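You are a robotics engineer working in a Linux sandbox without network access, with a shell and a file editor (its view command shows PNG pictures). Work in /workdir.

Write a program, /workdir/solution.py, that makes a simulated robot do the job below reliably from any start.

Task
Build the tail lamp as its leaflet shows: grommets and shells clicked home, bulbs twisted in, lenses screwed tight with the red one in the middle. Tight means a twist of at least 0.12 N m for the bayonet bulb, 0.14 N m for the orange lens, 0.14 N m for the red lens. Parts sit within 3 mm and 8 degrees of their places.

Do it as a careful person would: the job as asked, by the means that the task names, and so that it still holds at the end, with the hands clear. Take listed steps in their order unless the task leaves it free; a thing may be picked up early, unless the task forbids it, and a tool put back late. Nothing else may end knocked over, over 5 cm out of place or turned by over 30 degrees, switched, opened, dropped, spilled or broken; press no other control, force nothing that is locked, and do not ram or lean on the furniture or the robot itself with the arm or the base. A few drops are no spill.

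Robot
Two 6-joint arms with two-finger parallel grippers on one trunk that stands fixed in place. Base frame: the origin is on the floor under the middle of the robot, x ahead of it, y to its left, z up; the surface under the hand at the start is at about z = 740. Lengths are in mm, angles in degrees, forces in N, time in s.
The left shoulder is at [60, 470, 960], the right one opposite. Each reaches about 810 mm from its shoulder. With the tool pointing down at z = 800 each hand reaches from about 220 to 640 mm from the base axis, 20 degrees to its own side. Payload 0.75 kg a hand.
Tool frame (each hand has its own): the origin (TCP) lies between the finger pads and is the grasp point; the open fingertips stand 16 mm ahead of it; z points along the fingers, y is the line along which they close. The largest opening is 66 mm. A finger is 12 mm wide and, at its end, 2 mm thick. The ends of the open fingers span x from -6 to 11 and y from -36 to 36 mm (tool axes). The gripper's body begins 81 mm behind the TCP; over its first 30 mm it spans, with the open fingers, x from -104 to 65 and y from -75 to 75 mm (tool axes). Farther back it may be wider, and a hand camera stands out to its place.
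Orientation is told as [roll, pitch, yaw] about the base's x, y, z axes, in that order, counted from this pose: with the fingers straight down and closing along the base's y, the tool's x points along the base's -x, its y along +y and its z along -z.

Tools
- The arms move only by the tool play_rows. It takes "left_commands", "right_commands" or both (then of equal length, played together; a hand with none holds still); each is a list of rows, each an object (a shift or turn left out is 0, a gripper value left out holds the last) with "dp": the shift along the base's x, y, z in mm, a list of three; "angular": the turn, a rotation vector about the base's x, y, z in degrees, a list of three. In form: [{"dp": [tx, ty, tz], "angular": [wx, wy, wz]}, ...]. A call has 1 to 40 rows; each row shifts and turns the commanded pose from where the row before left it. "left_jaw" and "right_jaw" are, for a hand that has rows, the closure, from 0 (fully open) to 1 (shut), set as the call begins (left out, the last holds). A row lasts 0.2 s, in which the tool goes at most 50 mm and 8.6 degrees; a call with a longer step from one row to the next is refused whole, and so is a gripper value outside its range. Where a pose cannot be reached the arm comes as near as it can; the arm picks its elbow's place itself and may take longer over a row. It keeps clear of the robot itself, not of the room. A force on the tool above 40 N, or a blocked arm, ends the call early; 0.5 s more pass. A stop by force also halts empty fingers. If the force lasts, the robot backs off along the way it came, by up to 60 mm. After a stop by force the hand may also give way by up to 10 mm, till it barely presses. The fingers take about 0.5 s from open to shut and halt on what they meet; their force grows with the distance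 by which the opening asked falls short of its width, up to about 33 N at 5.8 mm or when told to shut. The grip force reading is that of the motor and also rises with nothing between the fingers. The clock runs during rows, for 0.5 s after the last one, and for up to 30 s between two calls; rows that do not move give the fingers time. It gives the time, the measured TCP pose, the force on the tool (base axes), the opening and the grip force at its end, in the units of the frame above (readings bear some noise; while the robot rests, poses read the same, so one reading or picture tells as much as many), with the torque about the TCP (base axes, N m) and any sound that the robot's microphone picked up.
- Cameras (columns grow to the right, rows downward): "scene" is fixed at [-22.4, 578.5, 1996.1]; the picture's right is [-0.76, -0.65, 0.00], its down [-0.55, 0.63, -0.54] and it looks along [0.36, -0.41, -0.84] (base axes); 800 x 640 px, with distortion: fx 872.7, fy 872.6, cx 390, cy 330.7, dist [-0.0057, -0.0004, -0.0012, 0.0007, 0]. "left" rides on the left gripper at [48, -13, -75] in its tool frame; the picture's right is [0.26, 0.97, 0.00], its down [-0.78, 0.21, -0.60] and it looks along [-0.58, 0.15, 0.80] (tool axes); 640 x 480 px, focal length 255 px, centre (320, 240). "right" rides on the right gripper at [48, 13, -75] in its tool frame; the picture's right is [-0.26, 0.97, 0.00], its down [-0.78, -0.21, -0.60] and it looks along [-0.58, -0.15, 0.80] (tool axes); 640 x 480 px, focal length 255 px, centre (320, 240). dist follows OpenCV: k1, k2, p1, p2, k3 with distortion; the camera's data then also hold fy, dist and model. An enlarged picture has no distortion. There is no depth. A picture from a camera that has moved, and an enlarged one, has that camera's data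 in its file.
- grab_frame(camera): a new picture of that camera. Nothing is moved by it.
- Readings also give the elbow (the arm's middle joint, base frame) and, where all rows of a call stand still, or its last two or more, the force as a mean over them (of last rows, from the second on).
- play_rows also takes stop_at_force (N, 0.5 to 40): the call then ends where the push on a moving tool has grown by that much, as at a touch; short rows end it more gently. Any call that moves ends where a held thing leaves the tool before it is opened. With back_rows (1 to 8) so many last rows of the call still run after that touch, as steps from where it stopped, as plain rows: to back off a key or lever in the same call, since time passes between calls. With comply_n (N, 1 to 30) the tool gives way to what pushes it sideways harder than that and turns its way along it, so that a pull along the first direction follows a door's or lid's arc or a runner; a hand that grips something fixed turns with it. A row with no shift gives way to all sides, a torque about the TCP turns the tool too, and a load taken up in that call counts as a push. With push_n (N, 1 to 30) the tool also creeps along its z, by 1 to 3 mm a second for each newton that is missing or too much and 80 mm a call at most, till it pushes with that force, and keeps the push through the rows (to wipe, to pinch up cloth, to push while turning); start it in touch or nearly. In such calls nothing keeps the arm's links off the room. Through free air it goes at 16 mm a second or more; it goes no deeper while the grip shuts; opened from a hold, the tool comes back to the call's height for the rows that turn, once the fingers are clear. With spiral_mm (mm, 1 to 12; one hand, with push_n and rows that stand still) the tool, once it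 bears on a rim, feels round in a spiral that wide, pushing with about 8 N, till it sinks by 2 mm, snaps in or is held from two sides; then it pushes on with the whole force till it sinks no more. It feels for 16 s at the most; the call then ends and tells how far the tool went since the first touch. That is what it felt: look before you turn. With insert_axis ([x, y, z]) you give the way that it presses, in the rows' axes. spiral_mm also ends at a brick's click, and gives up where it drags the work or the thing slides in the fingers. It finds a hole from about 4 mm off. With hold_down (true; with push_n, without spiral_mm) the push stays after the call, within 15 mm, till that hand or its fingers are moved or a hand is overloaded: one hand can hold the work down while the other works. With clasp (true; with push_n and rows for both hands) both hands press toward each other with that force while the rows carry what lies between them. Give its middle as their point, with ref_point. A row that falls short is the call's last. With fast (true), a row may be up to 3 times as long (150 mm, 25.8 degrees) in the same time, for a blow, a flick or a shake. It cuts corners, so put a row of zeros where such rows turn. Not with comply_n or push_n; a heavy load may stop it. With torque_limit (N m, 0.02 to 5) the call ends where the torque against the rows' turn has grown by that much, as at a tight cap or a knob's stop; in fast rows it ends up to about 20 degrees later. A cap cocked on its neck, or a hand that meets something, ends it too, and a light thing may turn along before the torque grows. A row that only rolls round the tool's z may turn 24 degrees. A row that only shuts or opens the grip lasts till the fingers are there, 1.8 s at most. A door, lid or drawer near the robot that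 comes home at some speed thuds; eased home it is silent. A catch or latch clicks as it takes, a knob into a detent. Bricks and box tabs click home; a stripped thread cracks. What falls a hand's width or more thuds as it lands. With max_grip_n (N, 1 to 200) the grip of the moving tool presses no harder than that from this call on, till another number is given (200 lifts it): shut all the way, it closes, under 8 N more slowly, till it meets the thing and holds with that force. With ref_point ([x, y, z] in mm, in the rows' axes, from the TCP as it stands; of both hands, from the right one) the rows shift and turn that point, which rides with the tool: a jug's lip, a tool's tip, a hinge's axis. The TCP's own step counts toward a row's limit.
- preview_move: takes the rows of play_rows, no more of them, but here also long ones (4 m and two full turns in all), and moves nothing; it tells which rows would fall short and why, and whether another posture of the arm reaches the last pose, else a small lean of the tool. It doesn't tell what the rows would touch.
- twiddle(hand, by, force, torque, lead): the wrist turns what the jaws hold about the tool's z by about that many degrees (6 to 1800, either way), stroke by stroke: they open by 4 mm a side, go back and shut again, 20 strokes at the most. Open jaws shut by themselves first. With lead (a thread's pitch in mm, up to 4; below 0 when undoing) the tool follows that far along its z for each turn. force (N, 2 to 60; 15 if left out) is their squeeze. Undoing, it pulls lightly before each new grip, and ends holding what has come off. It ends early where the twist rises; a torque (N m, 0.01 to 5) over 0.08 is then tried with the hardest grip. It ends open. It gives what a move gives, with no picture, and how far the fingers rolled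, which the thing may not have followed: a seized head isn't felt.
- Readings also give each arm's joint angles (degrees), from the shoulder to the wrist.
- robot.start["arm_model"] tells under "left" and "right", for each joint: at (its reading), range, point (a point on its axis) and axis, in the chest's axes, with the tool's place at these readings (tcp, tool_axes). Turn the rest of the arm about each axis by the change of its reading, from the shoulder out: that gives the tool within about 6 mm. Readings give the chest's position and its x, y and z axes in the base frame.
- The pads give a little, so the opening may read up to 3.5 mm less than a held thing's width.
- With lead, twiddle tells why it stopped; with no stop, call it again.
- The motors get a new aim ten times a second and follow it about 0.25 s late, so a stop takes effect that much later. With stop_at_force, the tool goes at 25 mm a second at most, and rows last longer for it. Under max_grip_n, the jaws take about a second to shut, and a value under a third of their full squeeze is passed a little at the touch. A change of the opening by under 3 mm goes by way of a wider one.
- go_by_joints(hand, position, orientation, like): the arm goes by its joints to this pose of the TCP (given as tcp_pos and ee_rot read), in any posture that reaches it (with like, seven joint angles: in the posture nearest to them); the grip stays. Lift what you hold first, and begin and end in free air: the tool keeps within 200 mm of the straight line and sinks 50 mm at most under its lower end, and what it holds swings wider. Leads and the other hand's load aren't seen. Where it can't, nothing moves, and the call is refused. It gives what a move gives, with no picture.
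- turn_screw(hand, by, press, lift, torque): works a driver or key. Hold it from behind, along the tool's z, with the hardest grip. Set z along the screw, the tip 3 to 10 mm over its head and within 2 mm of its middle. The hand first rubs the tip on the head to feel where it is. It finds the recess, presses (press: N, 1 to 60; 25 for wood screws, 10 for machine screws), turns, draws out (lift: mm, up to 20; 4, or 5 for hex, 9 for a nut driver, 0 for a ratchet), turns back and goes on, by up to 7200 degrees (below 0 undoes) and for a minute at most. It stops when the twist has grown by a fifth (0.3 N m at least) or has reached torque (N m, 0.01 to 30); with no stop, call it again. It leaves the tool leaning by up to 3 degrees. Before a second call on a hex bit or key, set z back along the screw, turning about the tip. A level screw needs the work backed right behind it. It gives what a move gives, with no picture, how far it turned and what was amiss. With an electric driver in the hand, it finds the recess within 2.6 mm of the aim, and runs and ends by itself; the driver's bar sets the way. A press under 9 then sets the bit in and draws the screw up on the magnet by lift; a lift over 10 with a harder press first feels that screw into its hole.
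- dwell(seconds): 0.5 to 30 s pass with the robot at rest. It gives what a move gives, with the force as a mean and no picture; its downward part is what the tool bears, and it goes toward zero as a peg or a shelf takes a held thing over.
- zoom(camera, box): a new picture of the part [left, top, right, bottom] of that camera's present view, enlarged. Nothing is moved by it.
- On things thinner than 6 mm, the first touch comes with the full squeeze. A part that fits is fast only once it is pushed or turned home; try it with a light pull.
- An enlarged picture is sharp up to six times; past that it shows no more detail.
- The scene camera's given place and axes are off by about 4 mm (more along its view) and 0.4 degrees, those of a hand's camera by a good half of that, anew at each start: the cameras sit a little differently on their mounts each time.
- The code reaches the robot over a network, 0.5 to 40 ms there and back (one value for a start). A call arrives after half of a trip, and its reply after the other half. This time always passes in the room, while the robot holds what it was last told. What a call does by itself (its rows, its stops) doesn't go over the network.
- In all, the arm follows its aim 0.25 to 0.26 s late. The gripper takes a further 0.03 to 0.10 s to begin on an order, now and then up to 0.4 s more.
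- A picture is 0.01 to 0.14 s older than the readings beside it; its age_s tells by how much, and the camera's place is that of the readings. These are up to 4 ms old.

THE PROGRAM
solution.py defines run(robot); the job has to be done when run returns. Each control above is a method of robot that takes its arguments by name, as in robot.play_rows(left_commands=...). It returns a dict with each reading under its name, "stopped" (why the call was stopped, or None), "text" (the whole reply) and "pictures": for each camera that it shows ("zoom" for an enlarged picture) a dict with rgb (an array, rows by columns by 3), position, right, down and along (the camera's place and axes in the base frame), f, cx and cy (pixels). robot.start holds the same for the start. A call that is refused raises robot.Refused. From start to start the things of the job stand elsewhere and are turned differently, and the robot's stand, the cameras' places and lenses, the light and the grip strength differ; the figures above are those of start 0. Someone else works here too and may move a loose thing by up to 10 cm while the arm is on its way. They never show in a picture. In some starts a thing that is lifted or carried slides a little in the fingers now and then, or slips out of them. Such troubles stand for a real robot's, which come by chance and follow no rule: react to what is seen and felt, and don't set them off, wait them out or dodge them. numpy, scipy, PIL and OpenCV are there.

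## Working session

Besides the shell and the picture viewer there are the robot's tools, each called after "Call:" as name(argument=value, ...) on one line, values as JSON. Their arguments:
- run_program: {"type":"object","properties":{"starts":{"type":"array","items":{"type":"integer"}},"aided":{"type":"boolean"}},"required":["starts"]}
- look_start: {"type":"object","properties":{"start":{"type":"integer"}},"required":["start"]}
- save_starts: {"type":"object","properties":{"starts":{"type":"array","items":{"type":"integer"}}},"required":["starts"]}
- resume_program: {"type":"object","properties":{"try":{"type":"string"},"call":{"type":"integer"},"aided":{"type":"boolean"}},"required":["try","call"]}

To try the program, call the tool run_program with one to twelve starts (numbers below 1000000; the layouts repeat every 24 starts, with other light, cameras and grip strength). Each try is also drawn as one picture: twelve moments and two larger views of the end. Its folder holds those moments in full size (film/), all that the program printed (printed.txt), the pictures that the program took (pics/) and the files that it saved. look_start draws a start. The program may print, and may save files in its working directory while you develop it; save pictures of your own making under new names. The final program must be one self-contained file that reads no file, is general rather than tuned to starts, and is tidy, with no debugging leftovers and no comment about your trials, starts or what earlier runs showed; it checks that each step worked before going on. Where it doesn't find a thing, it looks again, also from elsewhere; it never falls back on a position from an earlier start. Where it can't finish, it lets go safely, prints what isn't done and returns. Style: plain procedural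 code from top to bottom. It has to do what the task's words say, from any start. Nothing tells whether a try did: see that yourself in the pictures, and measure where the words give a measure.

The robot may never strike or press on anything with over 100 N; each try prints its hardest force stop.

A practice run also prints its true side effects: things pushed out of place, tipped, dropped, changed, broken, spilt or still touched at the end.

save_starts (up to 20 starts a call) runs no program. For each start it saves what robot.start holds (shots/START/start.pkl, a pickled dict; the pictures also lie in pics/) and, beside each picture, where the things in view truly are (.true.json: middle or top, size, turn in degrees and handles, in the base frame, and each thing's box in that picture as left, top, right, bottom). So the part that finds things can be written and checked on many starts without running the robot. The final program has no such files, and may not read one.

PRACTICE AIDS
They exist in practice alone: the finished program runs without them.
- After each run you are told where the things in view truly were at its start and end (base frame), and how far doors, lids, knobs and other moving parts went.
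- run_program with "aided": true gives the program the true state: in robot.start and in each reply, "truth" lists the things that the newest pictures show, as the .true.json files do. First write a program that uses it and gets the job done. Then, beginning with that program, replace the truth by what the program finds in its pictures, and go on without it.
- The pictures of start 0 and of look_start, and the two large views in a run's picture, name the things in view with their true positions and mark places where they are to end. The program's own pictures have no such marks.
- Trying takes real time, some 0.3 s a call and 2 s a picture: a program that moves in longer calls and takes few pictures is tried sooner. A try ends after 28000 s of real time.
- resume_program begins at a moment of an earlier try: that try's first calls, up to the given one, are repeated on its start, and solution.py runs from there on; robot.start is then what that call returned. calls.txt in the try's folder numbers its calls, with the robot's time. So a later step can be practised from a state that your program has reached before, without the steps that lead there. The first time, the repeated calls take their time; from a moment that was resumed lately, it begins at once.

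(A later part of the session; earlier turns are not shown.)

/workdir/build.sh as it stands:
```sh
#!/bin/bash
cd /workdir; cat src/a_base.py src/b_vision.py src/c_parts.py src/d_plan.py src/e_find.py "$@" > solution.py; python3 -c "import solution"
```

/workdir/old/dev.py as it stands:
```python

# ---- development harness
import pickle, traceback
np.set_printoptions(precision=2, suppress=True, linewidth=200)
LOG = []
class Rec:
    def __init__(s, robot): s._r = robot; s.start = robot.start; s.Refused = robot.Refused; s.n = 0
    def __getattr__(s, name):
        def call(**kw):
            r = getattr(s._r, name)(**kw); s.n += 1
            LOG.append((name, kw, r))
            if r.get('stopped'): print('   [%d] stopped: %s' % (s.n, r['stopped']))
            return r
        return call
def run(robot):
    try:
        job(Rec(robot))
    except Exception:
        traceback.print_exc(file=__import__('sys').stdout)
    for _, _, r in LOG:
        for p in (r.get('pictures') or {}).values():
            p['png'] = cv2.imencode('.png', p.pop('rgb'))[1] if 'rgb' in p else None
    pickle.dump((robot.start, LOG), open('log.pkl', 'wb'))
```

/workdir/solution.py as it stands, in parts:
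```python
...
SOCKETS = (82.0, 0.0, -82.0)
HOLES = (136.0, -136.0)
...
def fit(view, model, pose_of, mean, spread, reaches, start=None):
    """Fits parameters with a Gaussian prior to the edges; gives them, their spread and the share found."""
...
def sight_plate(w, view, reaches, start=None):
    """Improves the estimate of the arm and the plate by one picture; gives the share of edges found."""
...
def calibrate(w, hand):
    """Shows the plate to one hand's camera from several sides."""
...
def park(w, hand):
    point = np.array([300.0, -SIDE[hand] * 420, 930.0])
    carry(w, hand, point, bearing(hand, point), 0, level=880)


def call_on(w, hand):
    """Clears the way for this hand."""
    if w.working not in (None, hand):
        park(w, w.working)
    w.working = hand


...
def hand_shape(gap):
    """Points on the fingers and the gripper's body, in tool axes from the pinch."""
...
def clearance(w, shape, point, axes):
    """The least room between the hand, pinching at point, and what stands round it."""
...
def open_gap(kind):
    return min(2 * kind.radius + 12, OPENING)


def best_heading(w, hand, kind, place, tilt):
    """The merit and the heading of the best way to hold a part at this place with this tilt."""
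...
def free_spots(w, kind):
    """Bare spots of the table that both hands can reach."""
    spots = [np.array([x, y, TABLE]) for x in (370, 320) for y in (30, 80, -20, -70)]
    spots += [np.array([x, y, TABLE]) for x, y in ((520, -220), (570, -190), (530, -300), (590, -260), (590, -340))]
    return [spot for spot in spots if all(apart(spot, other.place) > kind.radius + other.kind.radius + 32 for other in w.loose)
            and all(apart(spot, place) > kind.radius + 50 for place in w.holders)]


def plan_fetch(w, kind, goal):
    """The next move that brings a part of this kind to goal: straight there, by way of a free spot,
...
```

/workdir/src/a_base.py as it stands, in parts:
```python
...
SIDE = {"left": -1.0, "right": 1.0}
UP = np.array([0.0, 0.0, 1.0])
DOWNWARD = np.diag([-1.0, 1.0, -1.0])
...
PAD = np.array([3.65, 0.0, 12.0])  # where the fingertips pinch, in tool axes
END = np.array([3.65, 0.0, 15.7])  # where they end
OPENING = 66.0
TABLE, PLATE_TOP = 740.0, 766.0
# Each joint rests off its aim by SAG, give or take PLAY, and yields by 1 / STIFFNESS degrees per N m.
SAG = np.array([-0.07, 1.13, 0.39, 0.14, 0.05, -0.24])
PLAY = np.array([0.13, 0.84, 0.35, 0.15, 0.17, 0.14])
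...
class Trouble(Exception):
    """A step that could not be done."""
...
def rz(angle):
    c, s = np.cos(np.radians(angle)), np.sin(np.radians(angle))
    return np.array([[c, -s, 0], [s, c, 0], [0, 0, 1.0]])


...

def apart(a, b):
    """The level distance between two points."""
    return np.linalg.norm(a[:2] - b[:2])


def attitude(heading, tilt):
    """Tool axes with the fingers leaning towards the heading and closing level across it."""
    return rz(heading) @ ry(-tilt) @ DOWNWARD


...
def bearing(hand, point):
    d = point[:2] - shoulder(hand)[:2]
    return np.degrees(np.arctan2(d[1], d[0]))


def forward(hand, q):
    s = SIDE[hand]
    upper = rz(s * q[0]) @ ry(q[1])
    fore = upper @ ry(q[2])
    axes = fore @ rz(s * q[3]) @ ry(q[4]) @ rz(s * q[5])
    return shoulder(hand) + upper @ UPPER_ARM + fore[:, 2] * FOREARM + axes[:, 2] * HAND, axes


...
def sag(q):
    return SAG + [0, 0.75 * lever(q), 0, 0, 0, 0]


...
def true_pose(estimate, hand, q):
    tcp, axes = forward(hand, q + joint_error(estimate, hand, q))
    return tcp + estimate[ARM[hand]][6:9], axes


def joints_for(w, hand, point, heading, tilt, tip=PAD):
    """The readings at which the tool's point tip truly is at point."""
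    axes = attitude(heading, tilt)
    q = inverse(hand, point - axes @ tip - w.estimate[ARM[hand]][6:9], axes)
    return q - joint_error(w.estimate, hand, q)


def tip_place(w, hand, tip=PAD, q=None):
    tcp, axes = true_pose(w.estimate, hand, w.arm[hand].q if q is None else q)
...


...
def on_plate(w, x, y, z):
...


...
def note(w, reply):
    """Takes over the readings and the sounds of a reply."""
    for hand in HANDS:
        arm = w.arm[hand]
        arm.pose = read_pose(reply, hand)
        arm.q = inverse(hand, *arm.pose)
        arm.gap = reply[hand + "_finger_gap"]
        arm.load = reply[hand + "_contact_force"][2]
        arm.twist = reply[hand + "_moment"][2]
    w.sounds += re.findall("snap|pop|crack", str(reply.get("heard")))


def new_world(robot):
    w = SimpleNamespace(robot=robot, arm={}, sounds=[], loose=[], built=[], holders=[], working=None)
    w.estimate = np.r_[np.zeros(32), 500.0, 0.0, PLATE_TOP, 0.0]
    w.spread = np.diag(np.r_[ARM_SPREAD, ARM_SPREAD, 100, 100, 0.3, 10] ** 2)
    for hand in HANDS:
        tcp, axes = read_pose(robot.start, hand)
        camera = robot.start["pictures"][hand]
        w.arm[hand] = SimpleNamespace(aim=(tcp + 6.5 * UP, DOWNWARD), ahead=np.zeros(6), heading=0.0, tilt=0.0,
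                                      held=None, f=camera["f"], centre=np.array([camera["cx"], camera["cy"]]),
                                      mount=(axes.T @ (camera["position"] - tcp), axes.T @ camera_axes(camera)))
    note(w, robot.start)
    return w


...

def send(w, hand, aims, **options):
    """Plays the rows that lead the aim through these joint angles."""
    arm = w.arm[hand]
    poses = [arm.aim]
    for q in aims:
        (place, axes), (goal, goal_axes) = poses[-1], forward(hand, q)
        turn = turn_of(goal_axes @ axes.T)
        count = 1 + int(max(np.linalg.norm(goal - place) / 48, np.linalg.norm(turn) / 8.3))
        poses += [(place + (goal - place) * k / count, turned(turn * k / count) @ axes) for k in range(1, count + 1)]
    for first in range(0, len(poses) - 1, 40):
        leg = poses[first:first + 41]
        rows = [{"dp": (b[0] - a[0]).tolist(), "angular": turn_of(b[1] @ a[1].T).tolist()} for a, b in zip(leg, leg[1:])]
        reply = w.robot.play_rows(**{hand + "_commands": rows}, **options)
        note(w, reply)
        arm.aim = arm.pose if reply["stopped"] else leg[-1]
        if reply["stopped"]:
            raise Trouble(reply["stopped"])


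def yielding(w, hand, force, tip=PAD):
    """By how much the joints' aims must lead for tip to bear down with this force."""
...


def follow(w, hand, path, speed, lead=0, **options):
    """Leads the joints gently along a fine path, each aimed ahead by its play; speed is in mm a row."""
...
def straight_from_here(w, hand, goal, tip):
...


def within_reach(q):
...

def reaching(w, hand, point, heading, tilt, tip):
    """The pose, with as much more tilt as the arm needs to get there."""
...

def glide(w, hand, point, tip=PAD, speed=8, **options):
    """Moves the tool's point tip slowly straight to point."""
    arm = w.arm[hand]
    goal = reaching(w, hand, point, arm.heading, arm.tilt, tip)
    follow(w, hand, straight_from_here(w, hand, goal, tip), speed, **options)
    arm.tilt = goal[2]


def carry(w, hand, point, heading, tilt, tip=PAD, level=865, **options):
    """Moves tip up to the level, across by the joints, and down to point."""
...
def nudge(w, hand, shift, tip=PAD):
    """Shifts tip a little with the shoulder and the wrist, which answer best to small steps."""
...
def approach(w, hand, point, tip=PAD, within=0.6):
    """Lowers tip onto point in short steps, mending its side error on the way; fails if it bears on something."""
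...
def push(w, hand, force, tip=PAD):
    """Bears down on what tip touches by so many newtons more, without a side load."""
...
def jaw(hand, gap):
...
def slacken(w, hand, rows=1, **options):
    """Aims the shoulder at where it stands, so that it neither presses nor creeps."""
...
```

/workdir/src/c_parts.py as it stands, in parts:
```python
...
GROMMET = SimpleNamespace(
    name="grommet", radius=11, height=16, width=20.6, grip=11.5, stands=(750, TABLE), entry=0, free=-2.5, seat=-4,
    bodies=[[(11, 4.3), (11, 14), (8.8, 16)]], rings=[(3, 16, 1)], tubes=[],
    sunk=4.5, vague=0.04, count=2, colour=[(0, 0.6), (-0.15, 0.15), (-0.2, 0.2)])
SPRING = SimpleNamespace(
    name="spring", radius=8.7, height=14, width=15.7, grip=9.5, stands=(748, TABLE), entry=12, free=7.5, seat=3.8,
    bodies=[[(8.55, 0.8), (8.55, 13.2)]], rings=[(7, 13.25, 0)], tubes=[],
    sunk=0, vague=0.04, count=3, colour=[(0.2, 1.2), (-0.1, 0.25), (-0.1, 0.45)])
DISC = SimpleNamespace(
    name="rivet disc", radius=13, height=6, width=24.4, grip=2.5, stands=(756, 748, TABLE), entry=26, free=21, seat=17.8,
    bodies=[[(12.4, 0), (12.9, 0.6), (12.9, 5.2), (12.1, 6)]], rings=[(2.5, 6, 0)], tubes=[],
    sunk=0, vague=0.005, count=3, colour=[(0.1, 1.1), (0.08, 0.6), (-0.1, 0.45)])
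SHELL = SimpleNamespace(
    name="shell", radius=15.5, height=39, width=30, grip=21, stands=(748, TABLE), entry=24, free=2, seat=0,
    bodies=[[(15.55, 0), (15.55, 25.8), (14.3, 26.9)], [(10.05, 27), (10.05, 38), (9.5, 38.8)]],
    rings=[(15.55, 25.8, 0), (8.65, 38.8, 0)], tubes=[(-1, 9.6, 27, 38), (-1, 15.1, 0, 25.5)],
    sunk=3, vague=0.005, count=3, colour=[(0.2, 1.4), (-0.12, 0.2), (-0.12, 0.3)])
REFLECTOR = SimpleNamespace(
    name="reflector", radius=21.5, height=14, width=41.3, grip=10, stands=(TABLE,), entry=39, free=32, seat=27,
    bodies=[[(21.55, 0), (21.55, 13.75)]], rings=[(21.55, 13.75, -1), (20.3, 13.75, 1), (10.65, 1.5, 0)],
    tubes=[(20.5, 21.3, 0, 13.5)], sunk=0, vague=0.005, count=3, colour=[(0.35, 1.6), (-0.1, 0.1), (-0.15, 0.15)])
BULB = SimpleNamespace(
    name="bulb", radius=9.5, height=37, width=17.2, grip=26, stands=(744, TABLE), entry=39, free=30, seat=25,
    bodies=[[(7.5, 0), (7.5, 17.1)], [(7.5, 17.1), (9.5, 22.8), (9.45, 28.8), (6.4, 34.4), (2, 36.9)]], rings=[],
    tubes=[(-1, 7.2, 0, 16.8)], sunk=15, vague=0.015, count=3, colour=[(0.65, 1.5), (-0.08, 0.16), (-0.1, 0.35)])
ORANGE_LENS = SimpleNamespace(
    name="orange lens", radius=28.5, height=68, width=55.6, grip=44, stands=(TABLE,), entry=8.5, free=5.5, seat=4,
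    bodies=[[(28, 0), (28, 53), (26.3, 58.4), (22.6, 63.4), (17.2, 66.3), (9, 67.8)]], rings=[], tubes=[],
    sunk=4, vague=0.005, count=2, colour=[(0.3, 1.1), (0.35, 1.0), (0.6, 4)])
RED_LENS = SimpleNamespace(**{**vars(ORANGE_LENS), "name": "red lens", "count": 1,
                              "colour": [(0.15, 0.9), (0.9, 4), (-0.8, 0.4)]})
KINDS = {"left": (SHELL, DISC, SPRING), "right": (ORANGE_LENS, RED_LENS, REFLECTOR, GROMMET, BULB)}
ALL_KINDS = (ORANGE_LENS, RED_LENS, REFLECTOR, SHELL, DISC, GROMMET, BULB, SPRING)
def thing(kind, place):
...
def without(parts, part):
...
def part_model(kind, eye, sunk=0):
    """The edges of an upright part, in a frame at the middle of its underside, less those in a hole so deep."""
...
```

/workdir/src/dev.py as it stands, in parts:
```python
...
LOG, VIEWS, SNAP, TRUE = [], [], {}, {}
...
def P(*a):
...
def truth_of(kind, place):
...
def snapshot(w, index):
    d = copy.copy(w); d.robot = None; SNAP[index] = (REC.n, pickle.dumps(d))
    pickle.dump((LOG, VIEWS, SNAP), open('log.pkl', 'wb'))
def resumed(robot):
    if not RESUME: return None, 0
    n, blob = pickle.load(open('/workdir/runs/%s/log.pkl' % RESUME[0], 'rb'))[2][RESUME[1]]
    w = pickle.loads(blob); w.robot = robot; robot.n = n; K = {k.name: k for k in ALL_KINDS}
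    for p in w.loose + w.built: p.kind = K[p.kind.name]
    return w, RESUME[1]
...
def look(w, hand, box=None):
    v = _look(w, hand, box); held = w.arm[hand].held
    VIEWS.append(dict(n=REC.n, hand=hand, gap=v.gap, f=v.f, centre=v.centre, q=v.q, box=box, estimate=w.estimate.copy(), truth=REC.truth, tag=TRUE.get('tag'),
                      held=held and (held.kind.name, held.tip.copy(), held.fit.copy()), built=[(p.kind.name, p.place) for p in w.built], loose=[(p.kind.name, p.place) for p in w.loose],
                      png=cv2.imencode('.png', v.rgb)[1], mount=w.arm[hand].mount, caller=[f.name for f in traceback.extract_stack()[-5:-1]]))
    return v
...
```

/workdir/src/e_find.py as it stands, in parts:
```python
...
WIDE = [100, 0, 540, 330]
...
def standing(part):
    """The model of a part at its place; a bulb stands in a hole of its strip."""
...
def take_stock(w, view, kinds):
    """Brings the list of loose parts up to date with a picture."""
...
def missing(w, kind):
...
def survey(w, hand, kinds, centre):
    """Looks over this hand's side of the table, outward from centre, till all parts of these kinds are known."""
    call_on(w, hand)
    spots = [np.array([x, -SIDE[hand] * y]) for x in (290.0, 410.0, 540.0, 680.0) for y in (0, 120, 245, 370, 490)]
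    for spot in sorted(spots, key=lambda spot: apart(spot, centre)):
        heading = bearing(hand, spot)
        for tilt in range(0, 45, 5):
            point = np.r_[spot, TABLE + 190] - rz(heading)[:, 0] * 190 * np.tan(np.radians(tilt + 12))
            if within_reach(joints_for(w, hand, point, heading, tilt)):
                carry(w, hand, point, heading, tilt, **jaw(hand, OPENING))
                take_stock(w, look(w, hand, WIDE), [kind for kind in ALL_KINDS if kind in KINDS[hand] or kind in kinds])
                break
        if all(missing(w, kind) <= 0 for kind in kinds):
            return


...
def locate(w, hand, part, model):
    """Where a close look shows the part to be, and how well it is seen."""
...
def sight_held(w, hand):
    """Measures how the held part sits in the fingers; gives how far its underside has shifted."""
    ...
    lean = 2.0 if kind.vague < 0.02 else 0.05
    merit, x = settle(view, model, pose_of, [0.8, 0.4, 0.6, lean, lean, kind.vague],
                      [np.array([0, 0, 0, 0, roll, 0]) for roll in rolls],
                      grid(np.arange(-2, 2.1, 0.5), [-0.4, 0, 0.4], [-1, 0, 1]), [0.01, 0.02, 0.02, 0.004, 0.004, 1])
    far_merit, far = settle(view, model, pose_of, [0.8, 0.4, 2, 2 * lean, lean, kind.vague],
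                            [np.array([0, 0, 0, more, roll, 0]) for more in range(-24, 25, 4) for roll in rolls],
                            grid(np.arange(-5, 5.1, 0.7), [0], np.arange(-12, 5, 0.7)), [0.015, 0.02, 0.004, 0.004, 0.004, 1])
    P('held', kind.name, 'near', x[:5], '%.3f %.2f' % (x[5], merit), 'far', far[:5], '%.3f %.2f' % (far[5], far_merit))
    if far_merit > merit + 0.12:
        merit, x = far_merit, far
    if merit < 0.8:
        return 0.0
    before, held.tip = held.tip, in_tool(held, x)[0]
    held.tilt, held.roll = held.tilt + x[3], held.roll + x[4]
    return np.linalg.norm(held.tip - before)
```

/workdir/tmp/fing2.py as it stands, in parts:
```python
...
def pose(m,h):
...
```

```bash
cd /workdir && python3 - <<'E'
s=open('src/a_base.py').read()
s=s.replace("SAG = np.array([-0.07, 1.13, 0.39, 0.14, 0.05, -0.24])","SAG = np.array([0, 1.23, 0.43, 0, 0.08, 0])")
s=s.replace('''    w.sounds += re.findall("snap|pop|crack", str(reply.get("heard")))
''','''    for sound in re.findall("snap|pop", str(reply.get("heard"))):
        w.snaps += sound == "snap"
        w.popped = max(w.popped + (1 if sound == "pop" else -1), 0)
''')
s=s.replace("arm={}, sounds=[], loose=[]","arm={}, snaps=0, popped=0, loose=[]")
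s=s.replace("SimpleNamespace(aim=(tcp + 6.5 * UP, DOWNWARD), ahead=np.zeros(6), heading=0.0, tilt=0.0,\n                                      held=None, f=camera[\"f\"], centre=np.array([camera[\"cx\"], camera[\"cy\"]]),",
            "SimpleNamespace(aim=None, ahead=np.zeros(6), heading=0.0, tilt=0.0, held=None,\n                                      f=camera[\"f\"], centre=np.array([camera[\"cx\"], camera[\"cy\"]]),")
s=s.replace('''def send(w, hand, aims, **options):''','''def take_aim(w, hand):
    """Sets the arm's aim outright to where it stands in free air; rows only tell changes of the aim."""
    arm = w.arm[hand]
    q = arm.q - sag(arm.q)
    arm.aim, arm.ahead = forward(hand, q), np.zeros(6)
    angles = Rotation.from_matrix(arm.aim[1] @ DOWNWARD).as_euler("xyz", degrees=True)
    try:
        note(w, w.robot.go_by_joints(hand=hand, position=arm.aim[0].tolist(), orientation=angles.tolist(),
                                     like=np.insert(q, 2, 0).tolist()))
    except w.robot.Refused:
        pass


def send(w, hand, aims, **options):''')
s=s.replace('''        arm.aim = arm.pose if reply["stopped"] else leg[-1]
        if reply["stopped"]:
            raise Trouble(reply["stopped"])
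''','''        arm.aim = leg[-1]
        if reply["stopped"]:
            axes = true_pose(w.estimate, hand, arm.q)[1]
            arm.aim = forward(hand, arm.q - sag(arm.q))
            arm.heading = bearing(hand, arm.pose[0]) + around(np.degrees(np.arctan2(-axes[0, 1], axes[1, 1]))
                                                              - bearing(hand, arm.pose[0]))
            arm.tilt = np.degrees(np.arctan2(-axes[2, 0], -axes[2, 2]))
            raise Trouble(reply["stopped"])
''')
s=s.replace('''def apart(a, b):''','''def around(angle):
    return (angle + 180) % 360 - 180


def apart(a, b):''')
s=s.replace('''def glide(w, hand, point, tip=PAD, speed=8, **options):
    """Moves the tool's point tip slowly straight to point."""
    arm = w.arm[hand]
    goal = reaching(w, hand, point, arm.heading, arm.tilt, tip)
    follow(w, hand, straight_from_here(w, hand, goal, tip), speed, **options)
    arm.tilt = goal[2]
''','''def glide(w, hand, point, tip=PAD, speed=8, lean=None, **options):
    """Moves the tool's point tip slowly straight to point, changing to the heading and tilt in lean."""
    arm = w.arm[hand]
    goal = reaching(w, hand, point, *(lean or (arm.heading, arm.tilt)), tip)
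    follow(w, hand, straight_from_here(w, hand, goal, tip), speed, **options)
    arm.heading, arm.tilt = goal[1:]
''')
open('src/a_base.py','w').write(s)

s=open('src/c_parts.py').read()
s=s.replace("entry=39, free=32, seat=27","entry=39, free=34.5, seat=27").replace("entry=39, free=30, seat=25","entry=39, free=33, seat=25")
open('src/c_parts.py','w').write(s)

s=open('src/e_find.py').read()
s=s.replace("if far_merit > merit + 0.12:","if far_merit > merit + 0.15:")
s=s.replace('''    spots = [np.array([x, -SIDE[hand] * y]) for x in (290.0, 410.0, 540.0, 680.0) for y in (0, 120, 245, 370, 490)]
''','''    spots = [np.array([x, -SIDE[hand] * y]) for x in (290.0, 410.0, 540.0, 680.0) for y in (0, 120, 245, 370, 490)]
''')
open('src/e_find.py','w').write(s)
E
cat > src/f_job.py <<'E'


# ---------------------------------------------------------------- handling parts

GRIP = 25


def level_over(w):
    """The height at which a thing clears all that stands about."""
    return max([815] + [part.place[2] + part.kind.height + 18 for part in w.loose + w.built])


def leave(w, hand, top):
    """Lifts the fingertips clear of something so high."""
    here = tip_place(w, hand)
    glide(w, hand, np.r_[here[:2], max(top + 22, here[2] + 5)], speed=10)


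def let_go(w, hand, gap):
    slacken(w, hand, 3, **jaw(hand, gap))
    w.arm[hand].held = None


def holding(w, hand):
    arm = w.arm[hand]
    return arm.held is not None and arm.gap > arm.held.kind.width - 6


def still_holding(w, hand):
    if not holding(w, hand):
        raise Trouble("the %s slipped out of the fingers" % w.arm[hand].held.kind.name)


def hover(w, plan):
    """Brings the open hand over the part, drawn back so that its camera sees it."""
    hand, part, kind = plan.hand, plan.part, plan.part.kind
    rise = max(part.place[2] + kind.height + 22, 810) - part.place[2] - kind.grip
    for tilt in np.arange(plan.tilt, plan.tilt - 31, -3):
        back = min(rise * np.tan(np.radians(tilt)), 45) * rz(plan.heading)[:, 0]
        point = part.place + (kind.grip + rise) * UP - back
        if joints_for(w, hand, point, plan.heading, tilt)[4] > 14:
            break
    carry(w, hand, point, plan.heading, tilt, level=level_over(w) + 15, **jaw(hand, OPENING))


def grasp(w, plan):
    """Takes the part of the plan; False if it, or what stands round it, is no longer where it was."""
    hand, part, kind = plan.hand, plan.part, plan.part.kind
    arm = w.arm[hand]
    hover(w, plan)
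    place, merit = locate(w, hand, part, standing(part))
    P('locate', kind.name, hand, 'tilt', plan.tilt, arm.tilt, place, place - part.place, 'merit %.2f' % merit, truth_of(kind, place))
    if merit < 1.0:
        w.loose = without(w.loose, part)
        take_stock(w, look(w, hand), ALL_KINDS)
        return False
    stand = min(kind.stands, key=lambda z: abs(z - place[2]))
    part.place = np.r_[place[:2], stand]
    take_stock(w, look(w, hand), KINDS["left" if place[1] > 0 else "right"])
    place[2] = np.clip(place[2], stand - 1.5, stand + 1.5)
    if clearance(w, hand_shape(open_gap(kind)), place + kind.grip * UP, attitude(plan.heading, plan.tilt)) < -1:
        return False
    glide(w, hand, place + (kind.grip + 9) * UP, lean=(plan.heading, plan.tilt), **jaw(hand, open_gap(kind)))
    reached = approach(w, hand, place + kind.grip * UP, within=0.7)
    P('at part', reached, tip_place(w, hand) - place - kind.grip * UP, arm.load)
    if reached or tip_place(w, hand)[2] < place[2] + kind.grip + 2.5:
        slacken(w, hand, 5, **jaw(hand, 0), max_grip_n=GRIP)
        P('shut', arm.gap, tip_place(w, hand) - place - kind.grip * UP, arm.load)
        if abs(arm.gap - kind.width) < 3:
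            tcp, axes = true_pose(w.estimate, hand, arm.q)
            arm.held = SimpleNamespace(kind=kind, tip=(place - tcp) @ axes * [1, 0, 1], tilt=arm.tilt, roll=0.0)
            w.loose = without(w.loose, part)
            glide(w, hand, tip_place(w, hand, arm.held.tip) + 22 * UP, arm.held.tip, speed=6)
            return True
        let_go(w, hand, open_gap(kind))
    leave(w, hand, place[2] + kind.height)
    return False


def bring_over(w, hand, goal, rise):
    """Carries the held part upright to so high above goal."""
    held = w.arm[hand].held
    merit, heading, tilt = max((merit - abs(more), heading, held.tilt + more) for more in (0, 2, 4, 6, 9, -3, -6)
                               for merit, heading in [best_heading(w, hand, held.kind, goal, held.tilt + more)])
    if merit == -np.inf:
        raise Trouble("the %s has turned in the fingers" % held.kind.name)
    carry(w, hand, *reaching(w, hand, goal + rise * UP, heading, tilt, held.tip), held.tip, level=level_over(w))
    still_holding(w, hand)


def line_up(w, hand, point):
    """Brings the held part's underside upright onto point, looking at it till it sits still."""
    arm = w.arm[hand]
    held = arm.held
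    for _ in range(3):
        glide(w, hand, point + 6 * UP, held.tip, lean=(arm.heading, held.tilt))
        approach(w, hand, point, held.tip, within=0.5)
        still_holding(w, hand)
        shift = sight_held(w, hand) if held.kind.vague < 0.02 else 0
        if shift < 1.2:
            break
    if shift > 0.3:
        approach(w, hand, point, held.tip, within=0.5)


def sink(w, hand, point, tip, force):
    """Lowers tip to point, or till it bears with this force; gives by how much it stays above point."""
    for _ in range(20):
        error = point - tip_place(w, hand, tip)
        P('  sink', -error, w.arm[hand].load, w.arm[hand].gap)
        if error[2] > -0.6 or w.arm[hand].load > force:
            break
        aside = np.linalg.norm(error[:2])
        down = np.clip(error[2], -2.5 if aside < 1 else -1.2, -1.2)
        nudge(w, hand, np.r_[error[:2] * np.clip(1 - 0.3 / (aside + 1e-6), 0, 0.75), down], tip)
    return -error[2]


def set_down(w, hand, spot):
    """Stands the held part on the table."""
    held = w.arm[hand].held
    bring_over(w, hand, spot, 30)
    sight_held(w, hand)
    line_up(w, hand, spot + 5 * UP)
    sink(w, hand, spot - 1.5 * UP, held.tip, 6)
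    let_go(w, hand, open_gap(held.kind))
    w.loose.append(thing(held.kind, spot))
    leave(w, hand, TABLE + held.kind.height)


def fetch(w, kind, goal):
    """Takes up a part of this kind in such a way that it can be put at goal; gives the hand."""
    for _ in range(10):
        if not any(part.kind is kind for part in w.loose):
            for hand in sorted(HANDS, key=lambda hand: hand != w.working):
                if missing(w, kind) > 0:
                    survey(w, hand, [kind], tip_place(w, w.working))
        if not any(part.kind is kind for part in w.loose):
            raise Trouble("no %s was found" % kind.name)
        plan = plan_fetch(w, kind, goal)
        if plan is None:
            raise Trouble("no %s can be reached" % kind.name)
        call_on(w, plan.hand)
        if grasp(w, plan):
            if plan.goal is goal:
                return plan.hand
            set_down(w, plan.hand, plan.goal)
    raise Trouble("no %s could be picked up" % kind.name)


def insert(w, hand, y):
    """Lowers the held part into its guide, as far as it has to be led, feeling for the way in."""
    arm = w.arm[hand]
    held, kind = arm.held, arm.held.kind
    force, stride = (4, 0.8) if kind in (REFLECTOR, BULB) else (6, 1.2)
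    for attempt in range(3):
        if attempt:
            glide(w, hand, on_plate(w, 0, y, kind.entry + 20), held.tip)
        else:
            bring_over(w, hand, on_plate(w, 0, y, kind.seat), kind.entry - kind.seat + 20)
        before = on_plate(w, 0, y, 0) - tip_place(w, hand)
        found = sight_plate(w, look(w, hand, WIDE), (5, 4, 3, 2))
        P('plate %.2f' % found, on_plate(w, 0, y, 0) - tip_place(w, hand) - before, 'tilt', arm.tilt, 'q', arm.q)
        sight_held(w, hand)
        line_up(w, hand, on_plate(w, 0, y, kind.entry + 2.5))
        for step in np.array([(0, 0), (1, 0), (0, 1), (-1, 0), (0, -1), (2, 0), (-2, 0)]) * stride * (1 + attempt / 2):
            point = on_plate(w, 0, y, kind.free) + rz(arm.heading)[:, :2] @ step
            if step.any():
                P('  feel', step)
                nudge(w, hand, (point - tip_place(w, hand, held.tip)) * [1, 1, 0], held.tip)
            if sink(w, hand, point, held.tip, force + attempt) < 1.8:
                return
            still_holding(w, hand)
    raise Trouble("the %s does not go in" % kind.name)


def push_till_click(w, hand, tip, snaps):
    while w.snaps == snaps and w.arm[hand].load < 18 and tip_place(w, hand)[2] > PLATE_TOP + 8:
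        push(w, hand, 2.5, tip)
        P('  push', tip_place(w, hand, tip) - on_plate(w, 0, 0, 0), w.arm[hand].load)


def is_seated(w, hand, part):
    place, merit = locate(w, hand, part, lambda eye: part_model(part.kind, eye, part.kind.sunk))
    P('seated?', part.kind.name, place - part.place, 'merit %.2f' % merit, truth_of(part.kind, place))
    return merit > 0.9 and apart(place, part.place) < 4 and abs(place[2] - part.place[2]) < 5


def put_in(w, kind, y):
    """Puts one part in its place on the plate."""
    hand = fetch(w, kind, on_plate(w, 0, y, kind.seat))
    snaps = w.snaps
    insert(w, hand, y)
    if kind is SHELL:
        push_till_click(w, hand, w.arm[hand].held.tip, snaps)
    if w.popped and kind in LENSES:
        raise Trouble("a shell came loose under the lens")
    let_go(w, hand, open_gap(kind))
    part = thing(kind, on_plate(w, 0, y, kind.seat))
    leave(w, hand, part.place[2] + kind.height)
    if not is_seated(w, hand, part):
        raise Trouble("the %s is not in its place" % kind.name)
    part.y, part.clicked = y, w.snaps > snaps
    w.built.append(part)


def built(w, kind, y):
    return next((part for part in w.built if part.kind is kind and part.y == y), None)


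# ---------------------------------------------------------------- pressing and twisting

def plan_stroke(w, point, spans):
    """The hand, the first heading, the span and the tilt for turning a part at point."""
    ways = [(span - 6 * tilt, hand, bearing(hand, point) + span / 2, span, tilt)
            for span in spans for hand in HANDS for tilt in range(35)]
    for _, hand, first, span, tilt in sorted(ways, reverse=True):
        if all(within_reach(joints_for(w, hand, point + 4 * UP, first - turn, tilt)) for turn in (0, span / 2, span)):
            return hand, first, span, tilt
    raise Trouble("a socket is out of reach")


def come_over(w, hand, point, heading, tilt):
    """Brings the open hand to a point over the plate and takes the plate's bearings anew."""
    call_on(w, hand)
    carry(w, hand, point, heading, tilt, level=level_over(w) + 10, **jaw(hand, OPENING))
    before = on_plate(w, 0, 0, 0) - tip_place(w, hand)
    found = sight_plate(w, look(w, hand, WIDE), (5, 4, 3, 2))
    P('over', hand, tilt, 'plate %.2f' % found, on_plate(w, 0, 0, 0) - tip_place(w, hand) - before)


def press(w, part):
    """Presses on a part's top with the fingertips; tells whether it clicked."""
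    kind, hand, snaps = part.kind, w.working, w.snaps
    if apart(tip_place(w, hand), part.place) > 15 or w.arm[hand].tilt > 33:
        hand, heading, _, tilt = plan_stroke(w, part.place + (kind.height + 4) * UP, [0])
        come_over(w, hand, part.place + (kind.height + 45) * UP, heading, tilt)
    top = on_plate(w, 0, part.y, kind.seat + kind.height)
    glide(w, hand, top + 10 * UP, END, **jaw(hand, {GROMMET.name: 0, SHELL.name: 16.5, REFLECTOR.name: 39.5}[kind.name]))
    approach(w, hand, top + 3 * UP, END)
    sink(w, hand, top - 0.5 * UP, END, 4)
    push_till_click(w, hand, END, snaps)
    leave(w, hand, top[2] + 21 * (kind is REFLECTOR))
    return w.snaps > snaps


def click_home(w, kind, y):
    part = built(w, kind, y)
    part.clicked = part.clicked or press(w, part)
    if not part.clicked:
        raise Trouble("the %s did not click" % kind.name)


def mend(w, y):
    """Presses home again what was heard to come loose, beginning nearest to y."""
    for place in sorted(SOCKETS + HOLES, key=lambda place: abs(place - y)) * 2:
        part = built(w, REFLECTOR, place) or built(w, SHELL, place) or built(w, GROMMET, place)
        if w.popped and part and not any(built(w, kind, place) for kind in LENSES):
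            press(w, part)
    if w.popped:
        raise Trouble("a part has come loose")


def tighten(w, kind, y):
    """Turns a part clockwise, stroke by stroke and bearing down lightly, till it resists enough."""
    spans, strokes, stride, pitch, torque = ((100,), 3, 10, 0, 0.2) if kind is BULB else ((150, 120, 100, 80), 12, 15, 2, 0.26)
    height, gap = kind.seat + kind.grip + (kind is BULB), min(2 * kind.radius + 9, OPENING)
    hand, first, span, tilt = plan_stroke(w, on_plate(w, 0, y, height), spans)
    arm = w.arm[hand]
    come_over(w, hand, on_plate(w, 0, y, kind.seat + kind.height + 22), first, tilt)
    point = on_plate(w, 0, y, height)
    for stroke in range(strokes):
        glide(w, hand, point + (3 if stroke else 8) * UP, lean=(first, tilt), **jaw(hand, gap))
        approach(w, hand, point, within=0.5)
        slacken(w, hand, 5, **jaw(hand, 0), max_grip_n=200 if stroke and kind is BULB else GRIP)
        P(' shut', tip_place(w, hand) - point, arm.gap, arm.load, REC.last[hand + '_grasp_force'])
        if abs(arm.gap - kind.width) > 3:
            raise Trouble("the %s is not in its socket" % kind.name)
        tcp, axes = true_pose(w.estimate, hand, arm.q)
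        tip = (point - tcp) @ axes * [1, 0, 1]
        axis, turn, twist = tip_place(w, hand, tip), 0, 0
        while turn < span and twist < torque:
            turn = min(turn + (stride if twist < 0.14 else 7), span)
            glide(w, hand, axis - pitch * turn / 360 * UP, tip, lean=(first - turn, tilt), lead=yielding(w, hand, 4.5))
            twist = arm.twist
            P('  turn', turn, tip_place(w, hand, tip) - axis, arm.load, arm.twist)
        let_go(w, hand, gap)
        if twist >= torque:
            leave(w, hand, point[2] - kind.grip + kind.height)
            return
    raise Trouble("the %s does not get tight" % kind.name)


# ---------------------------------------------------------------- the job

def recover(w):
    """Gets the working hand free and empty after a mishap, and looks for what it has lost."""
    hand = w.working
    arm, place = w.arm[hand], tip_place(w, hand)
    if not holding(w, hand):
        let_go(w, hand, min(arm.gap + 10, OPENING))
    glide(w, hand, np.r_[place[:2], max(place[2], level_over(w) + 15 + 45 * holding(w, hand))], speed=10)
    take_aim(w, hand)
    if holding(w, hand):
        set_down(w, hand, (free_spots(w, arm.held.kind) or [None])[0])
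    lost = [kind for kind in ALL_KINDS if missing(w, kind) > 0]
    if lost:
        study(w, hand, lost, place)
        survey(w, hand, lost, place)


def persist(w, step, kind, y):
    """Does a step, and tries it afresh after a mishap."""
    for attempt in range(4):
        try:
            if attempt:
                recover(w)
            mend(w, y)
            return step(w, kind, y)
        except Trouble as trouble:
            P('TROUBLE', trouble)
            if attempt == 3 or 'was found' in str(trouble):
                raise


def prepare(w):
    for hand in HANDS:
        take_aim(w, hand)
    park(w, "left")
    for hand in HANDS[::-1]:
        call_on(w, hand)
        calibrate(w, hand)
    P(w.estimate)
    for hand, centre in (("left", (440, 290)), ("right", (500, -240))):
        survey(w, hand, KINDS[hand], np.array(centre))
    P([(t.kind.name, t.place[:2].round().tolist(), round(t.merit, 2)) for t in w.loose])


def steps():
    out = [(step, GROMMET, y) for y in HOLES[::-1] for step in (put_in, click_home)]
    out += [(put_in, kind, y) for kind in (SPRING, DISC) for y in SOCKETS[::-1]]
    out += [(step, SHELL, y) for y in SOCKETS[::-1] for step in (put_in, click_home)]
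    out += [(put_in, kind, y) for kind in (REFLECTOR, BULB) for y in SOCKETS]
    out += [(tighten, BULB, y) for y in SOCKETS]
    lenses = list(zip((ORANGE_LENS, RED_LENS, ORANGE_LENS), SOCKETS))
    return out + [(put_in, kind, y) for kind, y in lenses] + [(tighten, kind, y) for kind, y in lenses[::-1]]


def study(w, hand, lost, place):
    for swing in (0, 50):
        heading = bearing(hand, place) + swing * SIDE[hand]
        for tilt in range(0, 45, 5):
            point = np.r_[place[:2], TABLE + 190] - rz(heading)[:, 0] * 190 * np.tan(np.radians(tilt + 12))
            if within_reach(joints_for(w, hand, point, heading, tilt)):
                carry(w, hand, point, heading, tilt, **jaw(hand, OPENING))
                look(w, hand); look(w, hand, WIDE)
                P('LOST', [k.name for k in lost], place, [(t['name'], t['centre'], t['tilt'], t['yaw']) for t in REC.truth if t['tilt'] > 3 or t['name'].split()[-1] == lost[0].name.split()[-1]])
                break


def job(robot):
    w, first = resumed(robot)
    if w is None:
        w = new_world(robot)
        prepare(w)
    for index, (step, kind, y) in list(enumerate(steps()))[first:]:
        snapshot(w, index)
        P('==== STEP', index, step.__name__, kind.name, y)
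        persist(w, step, kind, y)
    park(w, w.working)
    P('ALL DONE')
    print('all done')
E
python3 - <<'E'
s=open('/workdir/src/c_parts.py').read()
s=s.replace('KINDS = {"left"','LENSES = (ORANGE_LENS, RED_LENS)\nKINDS = {"left"')
open('/workdir/src/c_parts.py','w').write(s)
s=open('/workdir/src/dev.py').read()
s=s.replace("held=held and (held.kind.name, held.tip.copy(), held.fit.copy())","held=held and (held.kind.name, held.tip.copy(), held.tilt, held.roll)")
s=s.replace("    pickle.dump((LOG, VIEWS, SNAP), open('log.pkl', 'wb'))\ndef resumed","def resumed")
s=s.replace("cv2.imencode('.png', v.rgb)[1]","cv2.imencode('.jpg', v.rgb, [1, 97, cv2.IMWRITE_JPEG_SAMPLING_FACTOR, cv2.IMWRITE_JPEG_SAMPLING_FACTOR_444])[1]")
open('/workdir/src/dev.py','w').write(s)
E
./build.sh src/f_job.py src/dev.py && cat > tmp/t1.py <<'E'
import sys; sys.path.insert(0,'/workdir')
from solution import *
for h,t in ((-40,10),(100,50),(-130,-20)):
    axes=attitude(h,t); print(np.degrees(np.arctan2(-axes[0, 1], axes[1, 1])), np.degrees(np.arctan2(-axes[2, 0], -axes[2, 2])))
w=SimpleNamespace(estimate=np.r_[np.zeros(32),495,25,766,0])
for y in SOCKETS+HOLES: print(plan_stroke(w,on_plate(w,0,y,48),(150,120,100,80)), plan_stroke(w,on_plate(w,0,y,45),[0]))
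print(BULB in (REFLECTOR,BULB), RED_LENS in LENSES, SHELL in LENSES)
E
python3 tmp/t1.py; df -h /workdir | tail -1; du -sh runs
```

```text
-40.0 10.0
100.0 50.0
-130.0 -20.0
('left', np.float64(35.15558431740623), 150, 0) ('left', np.float64(-39.84441568259377), 0, 0)
('left', np.float64(4.348939619770512), 100, 15) ('left', np.float64(-45.65106038022949), 0, 10)
('right', np.float64(103.51388624464927), 120, 6) ('right', np.float64(43.51388624464927), 0, 4)
('left', np.float64(39.61211475436589), 150, 0) ('left', np.float64(-35.38788524563411), 0, 0)
('right', np.float64(114.53242642605109), 150, 0) ('right', np.float64(39.53242642605109), 0, 0)
True True False
/dev/vda        252G  3.7G   78G   5% /
1.7G	runs
```

```bash
cd /workdir && python3 - <<'E'
s=open('src/f_job.py').read()
s=s.replace('''                recover(w)
            mend(w, y)
            return step(w, kind, y)
''','''                recover(w)
                mend(w, y)
            step(w, kind, y)
            return mend(w, y)
''')
s=s.replace('''    """Puts one part in its place on the plate."""
''','''    """Puts one part in its place on the plate."""
    if built(w, kind, y):
        return
''')
open('src/f_job.py','w').write(s)
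E
./build.sh src/f_job.py src/dev.py && python3 -m pyflakes solution.py 2>/dev/null | head
```

```text
(no output)
```

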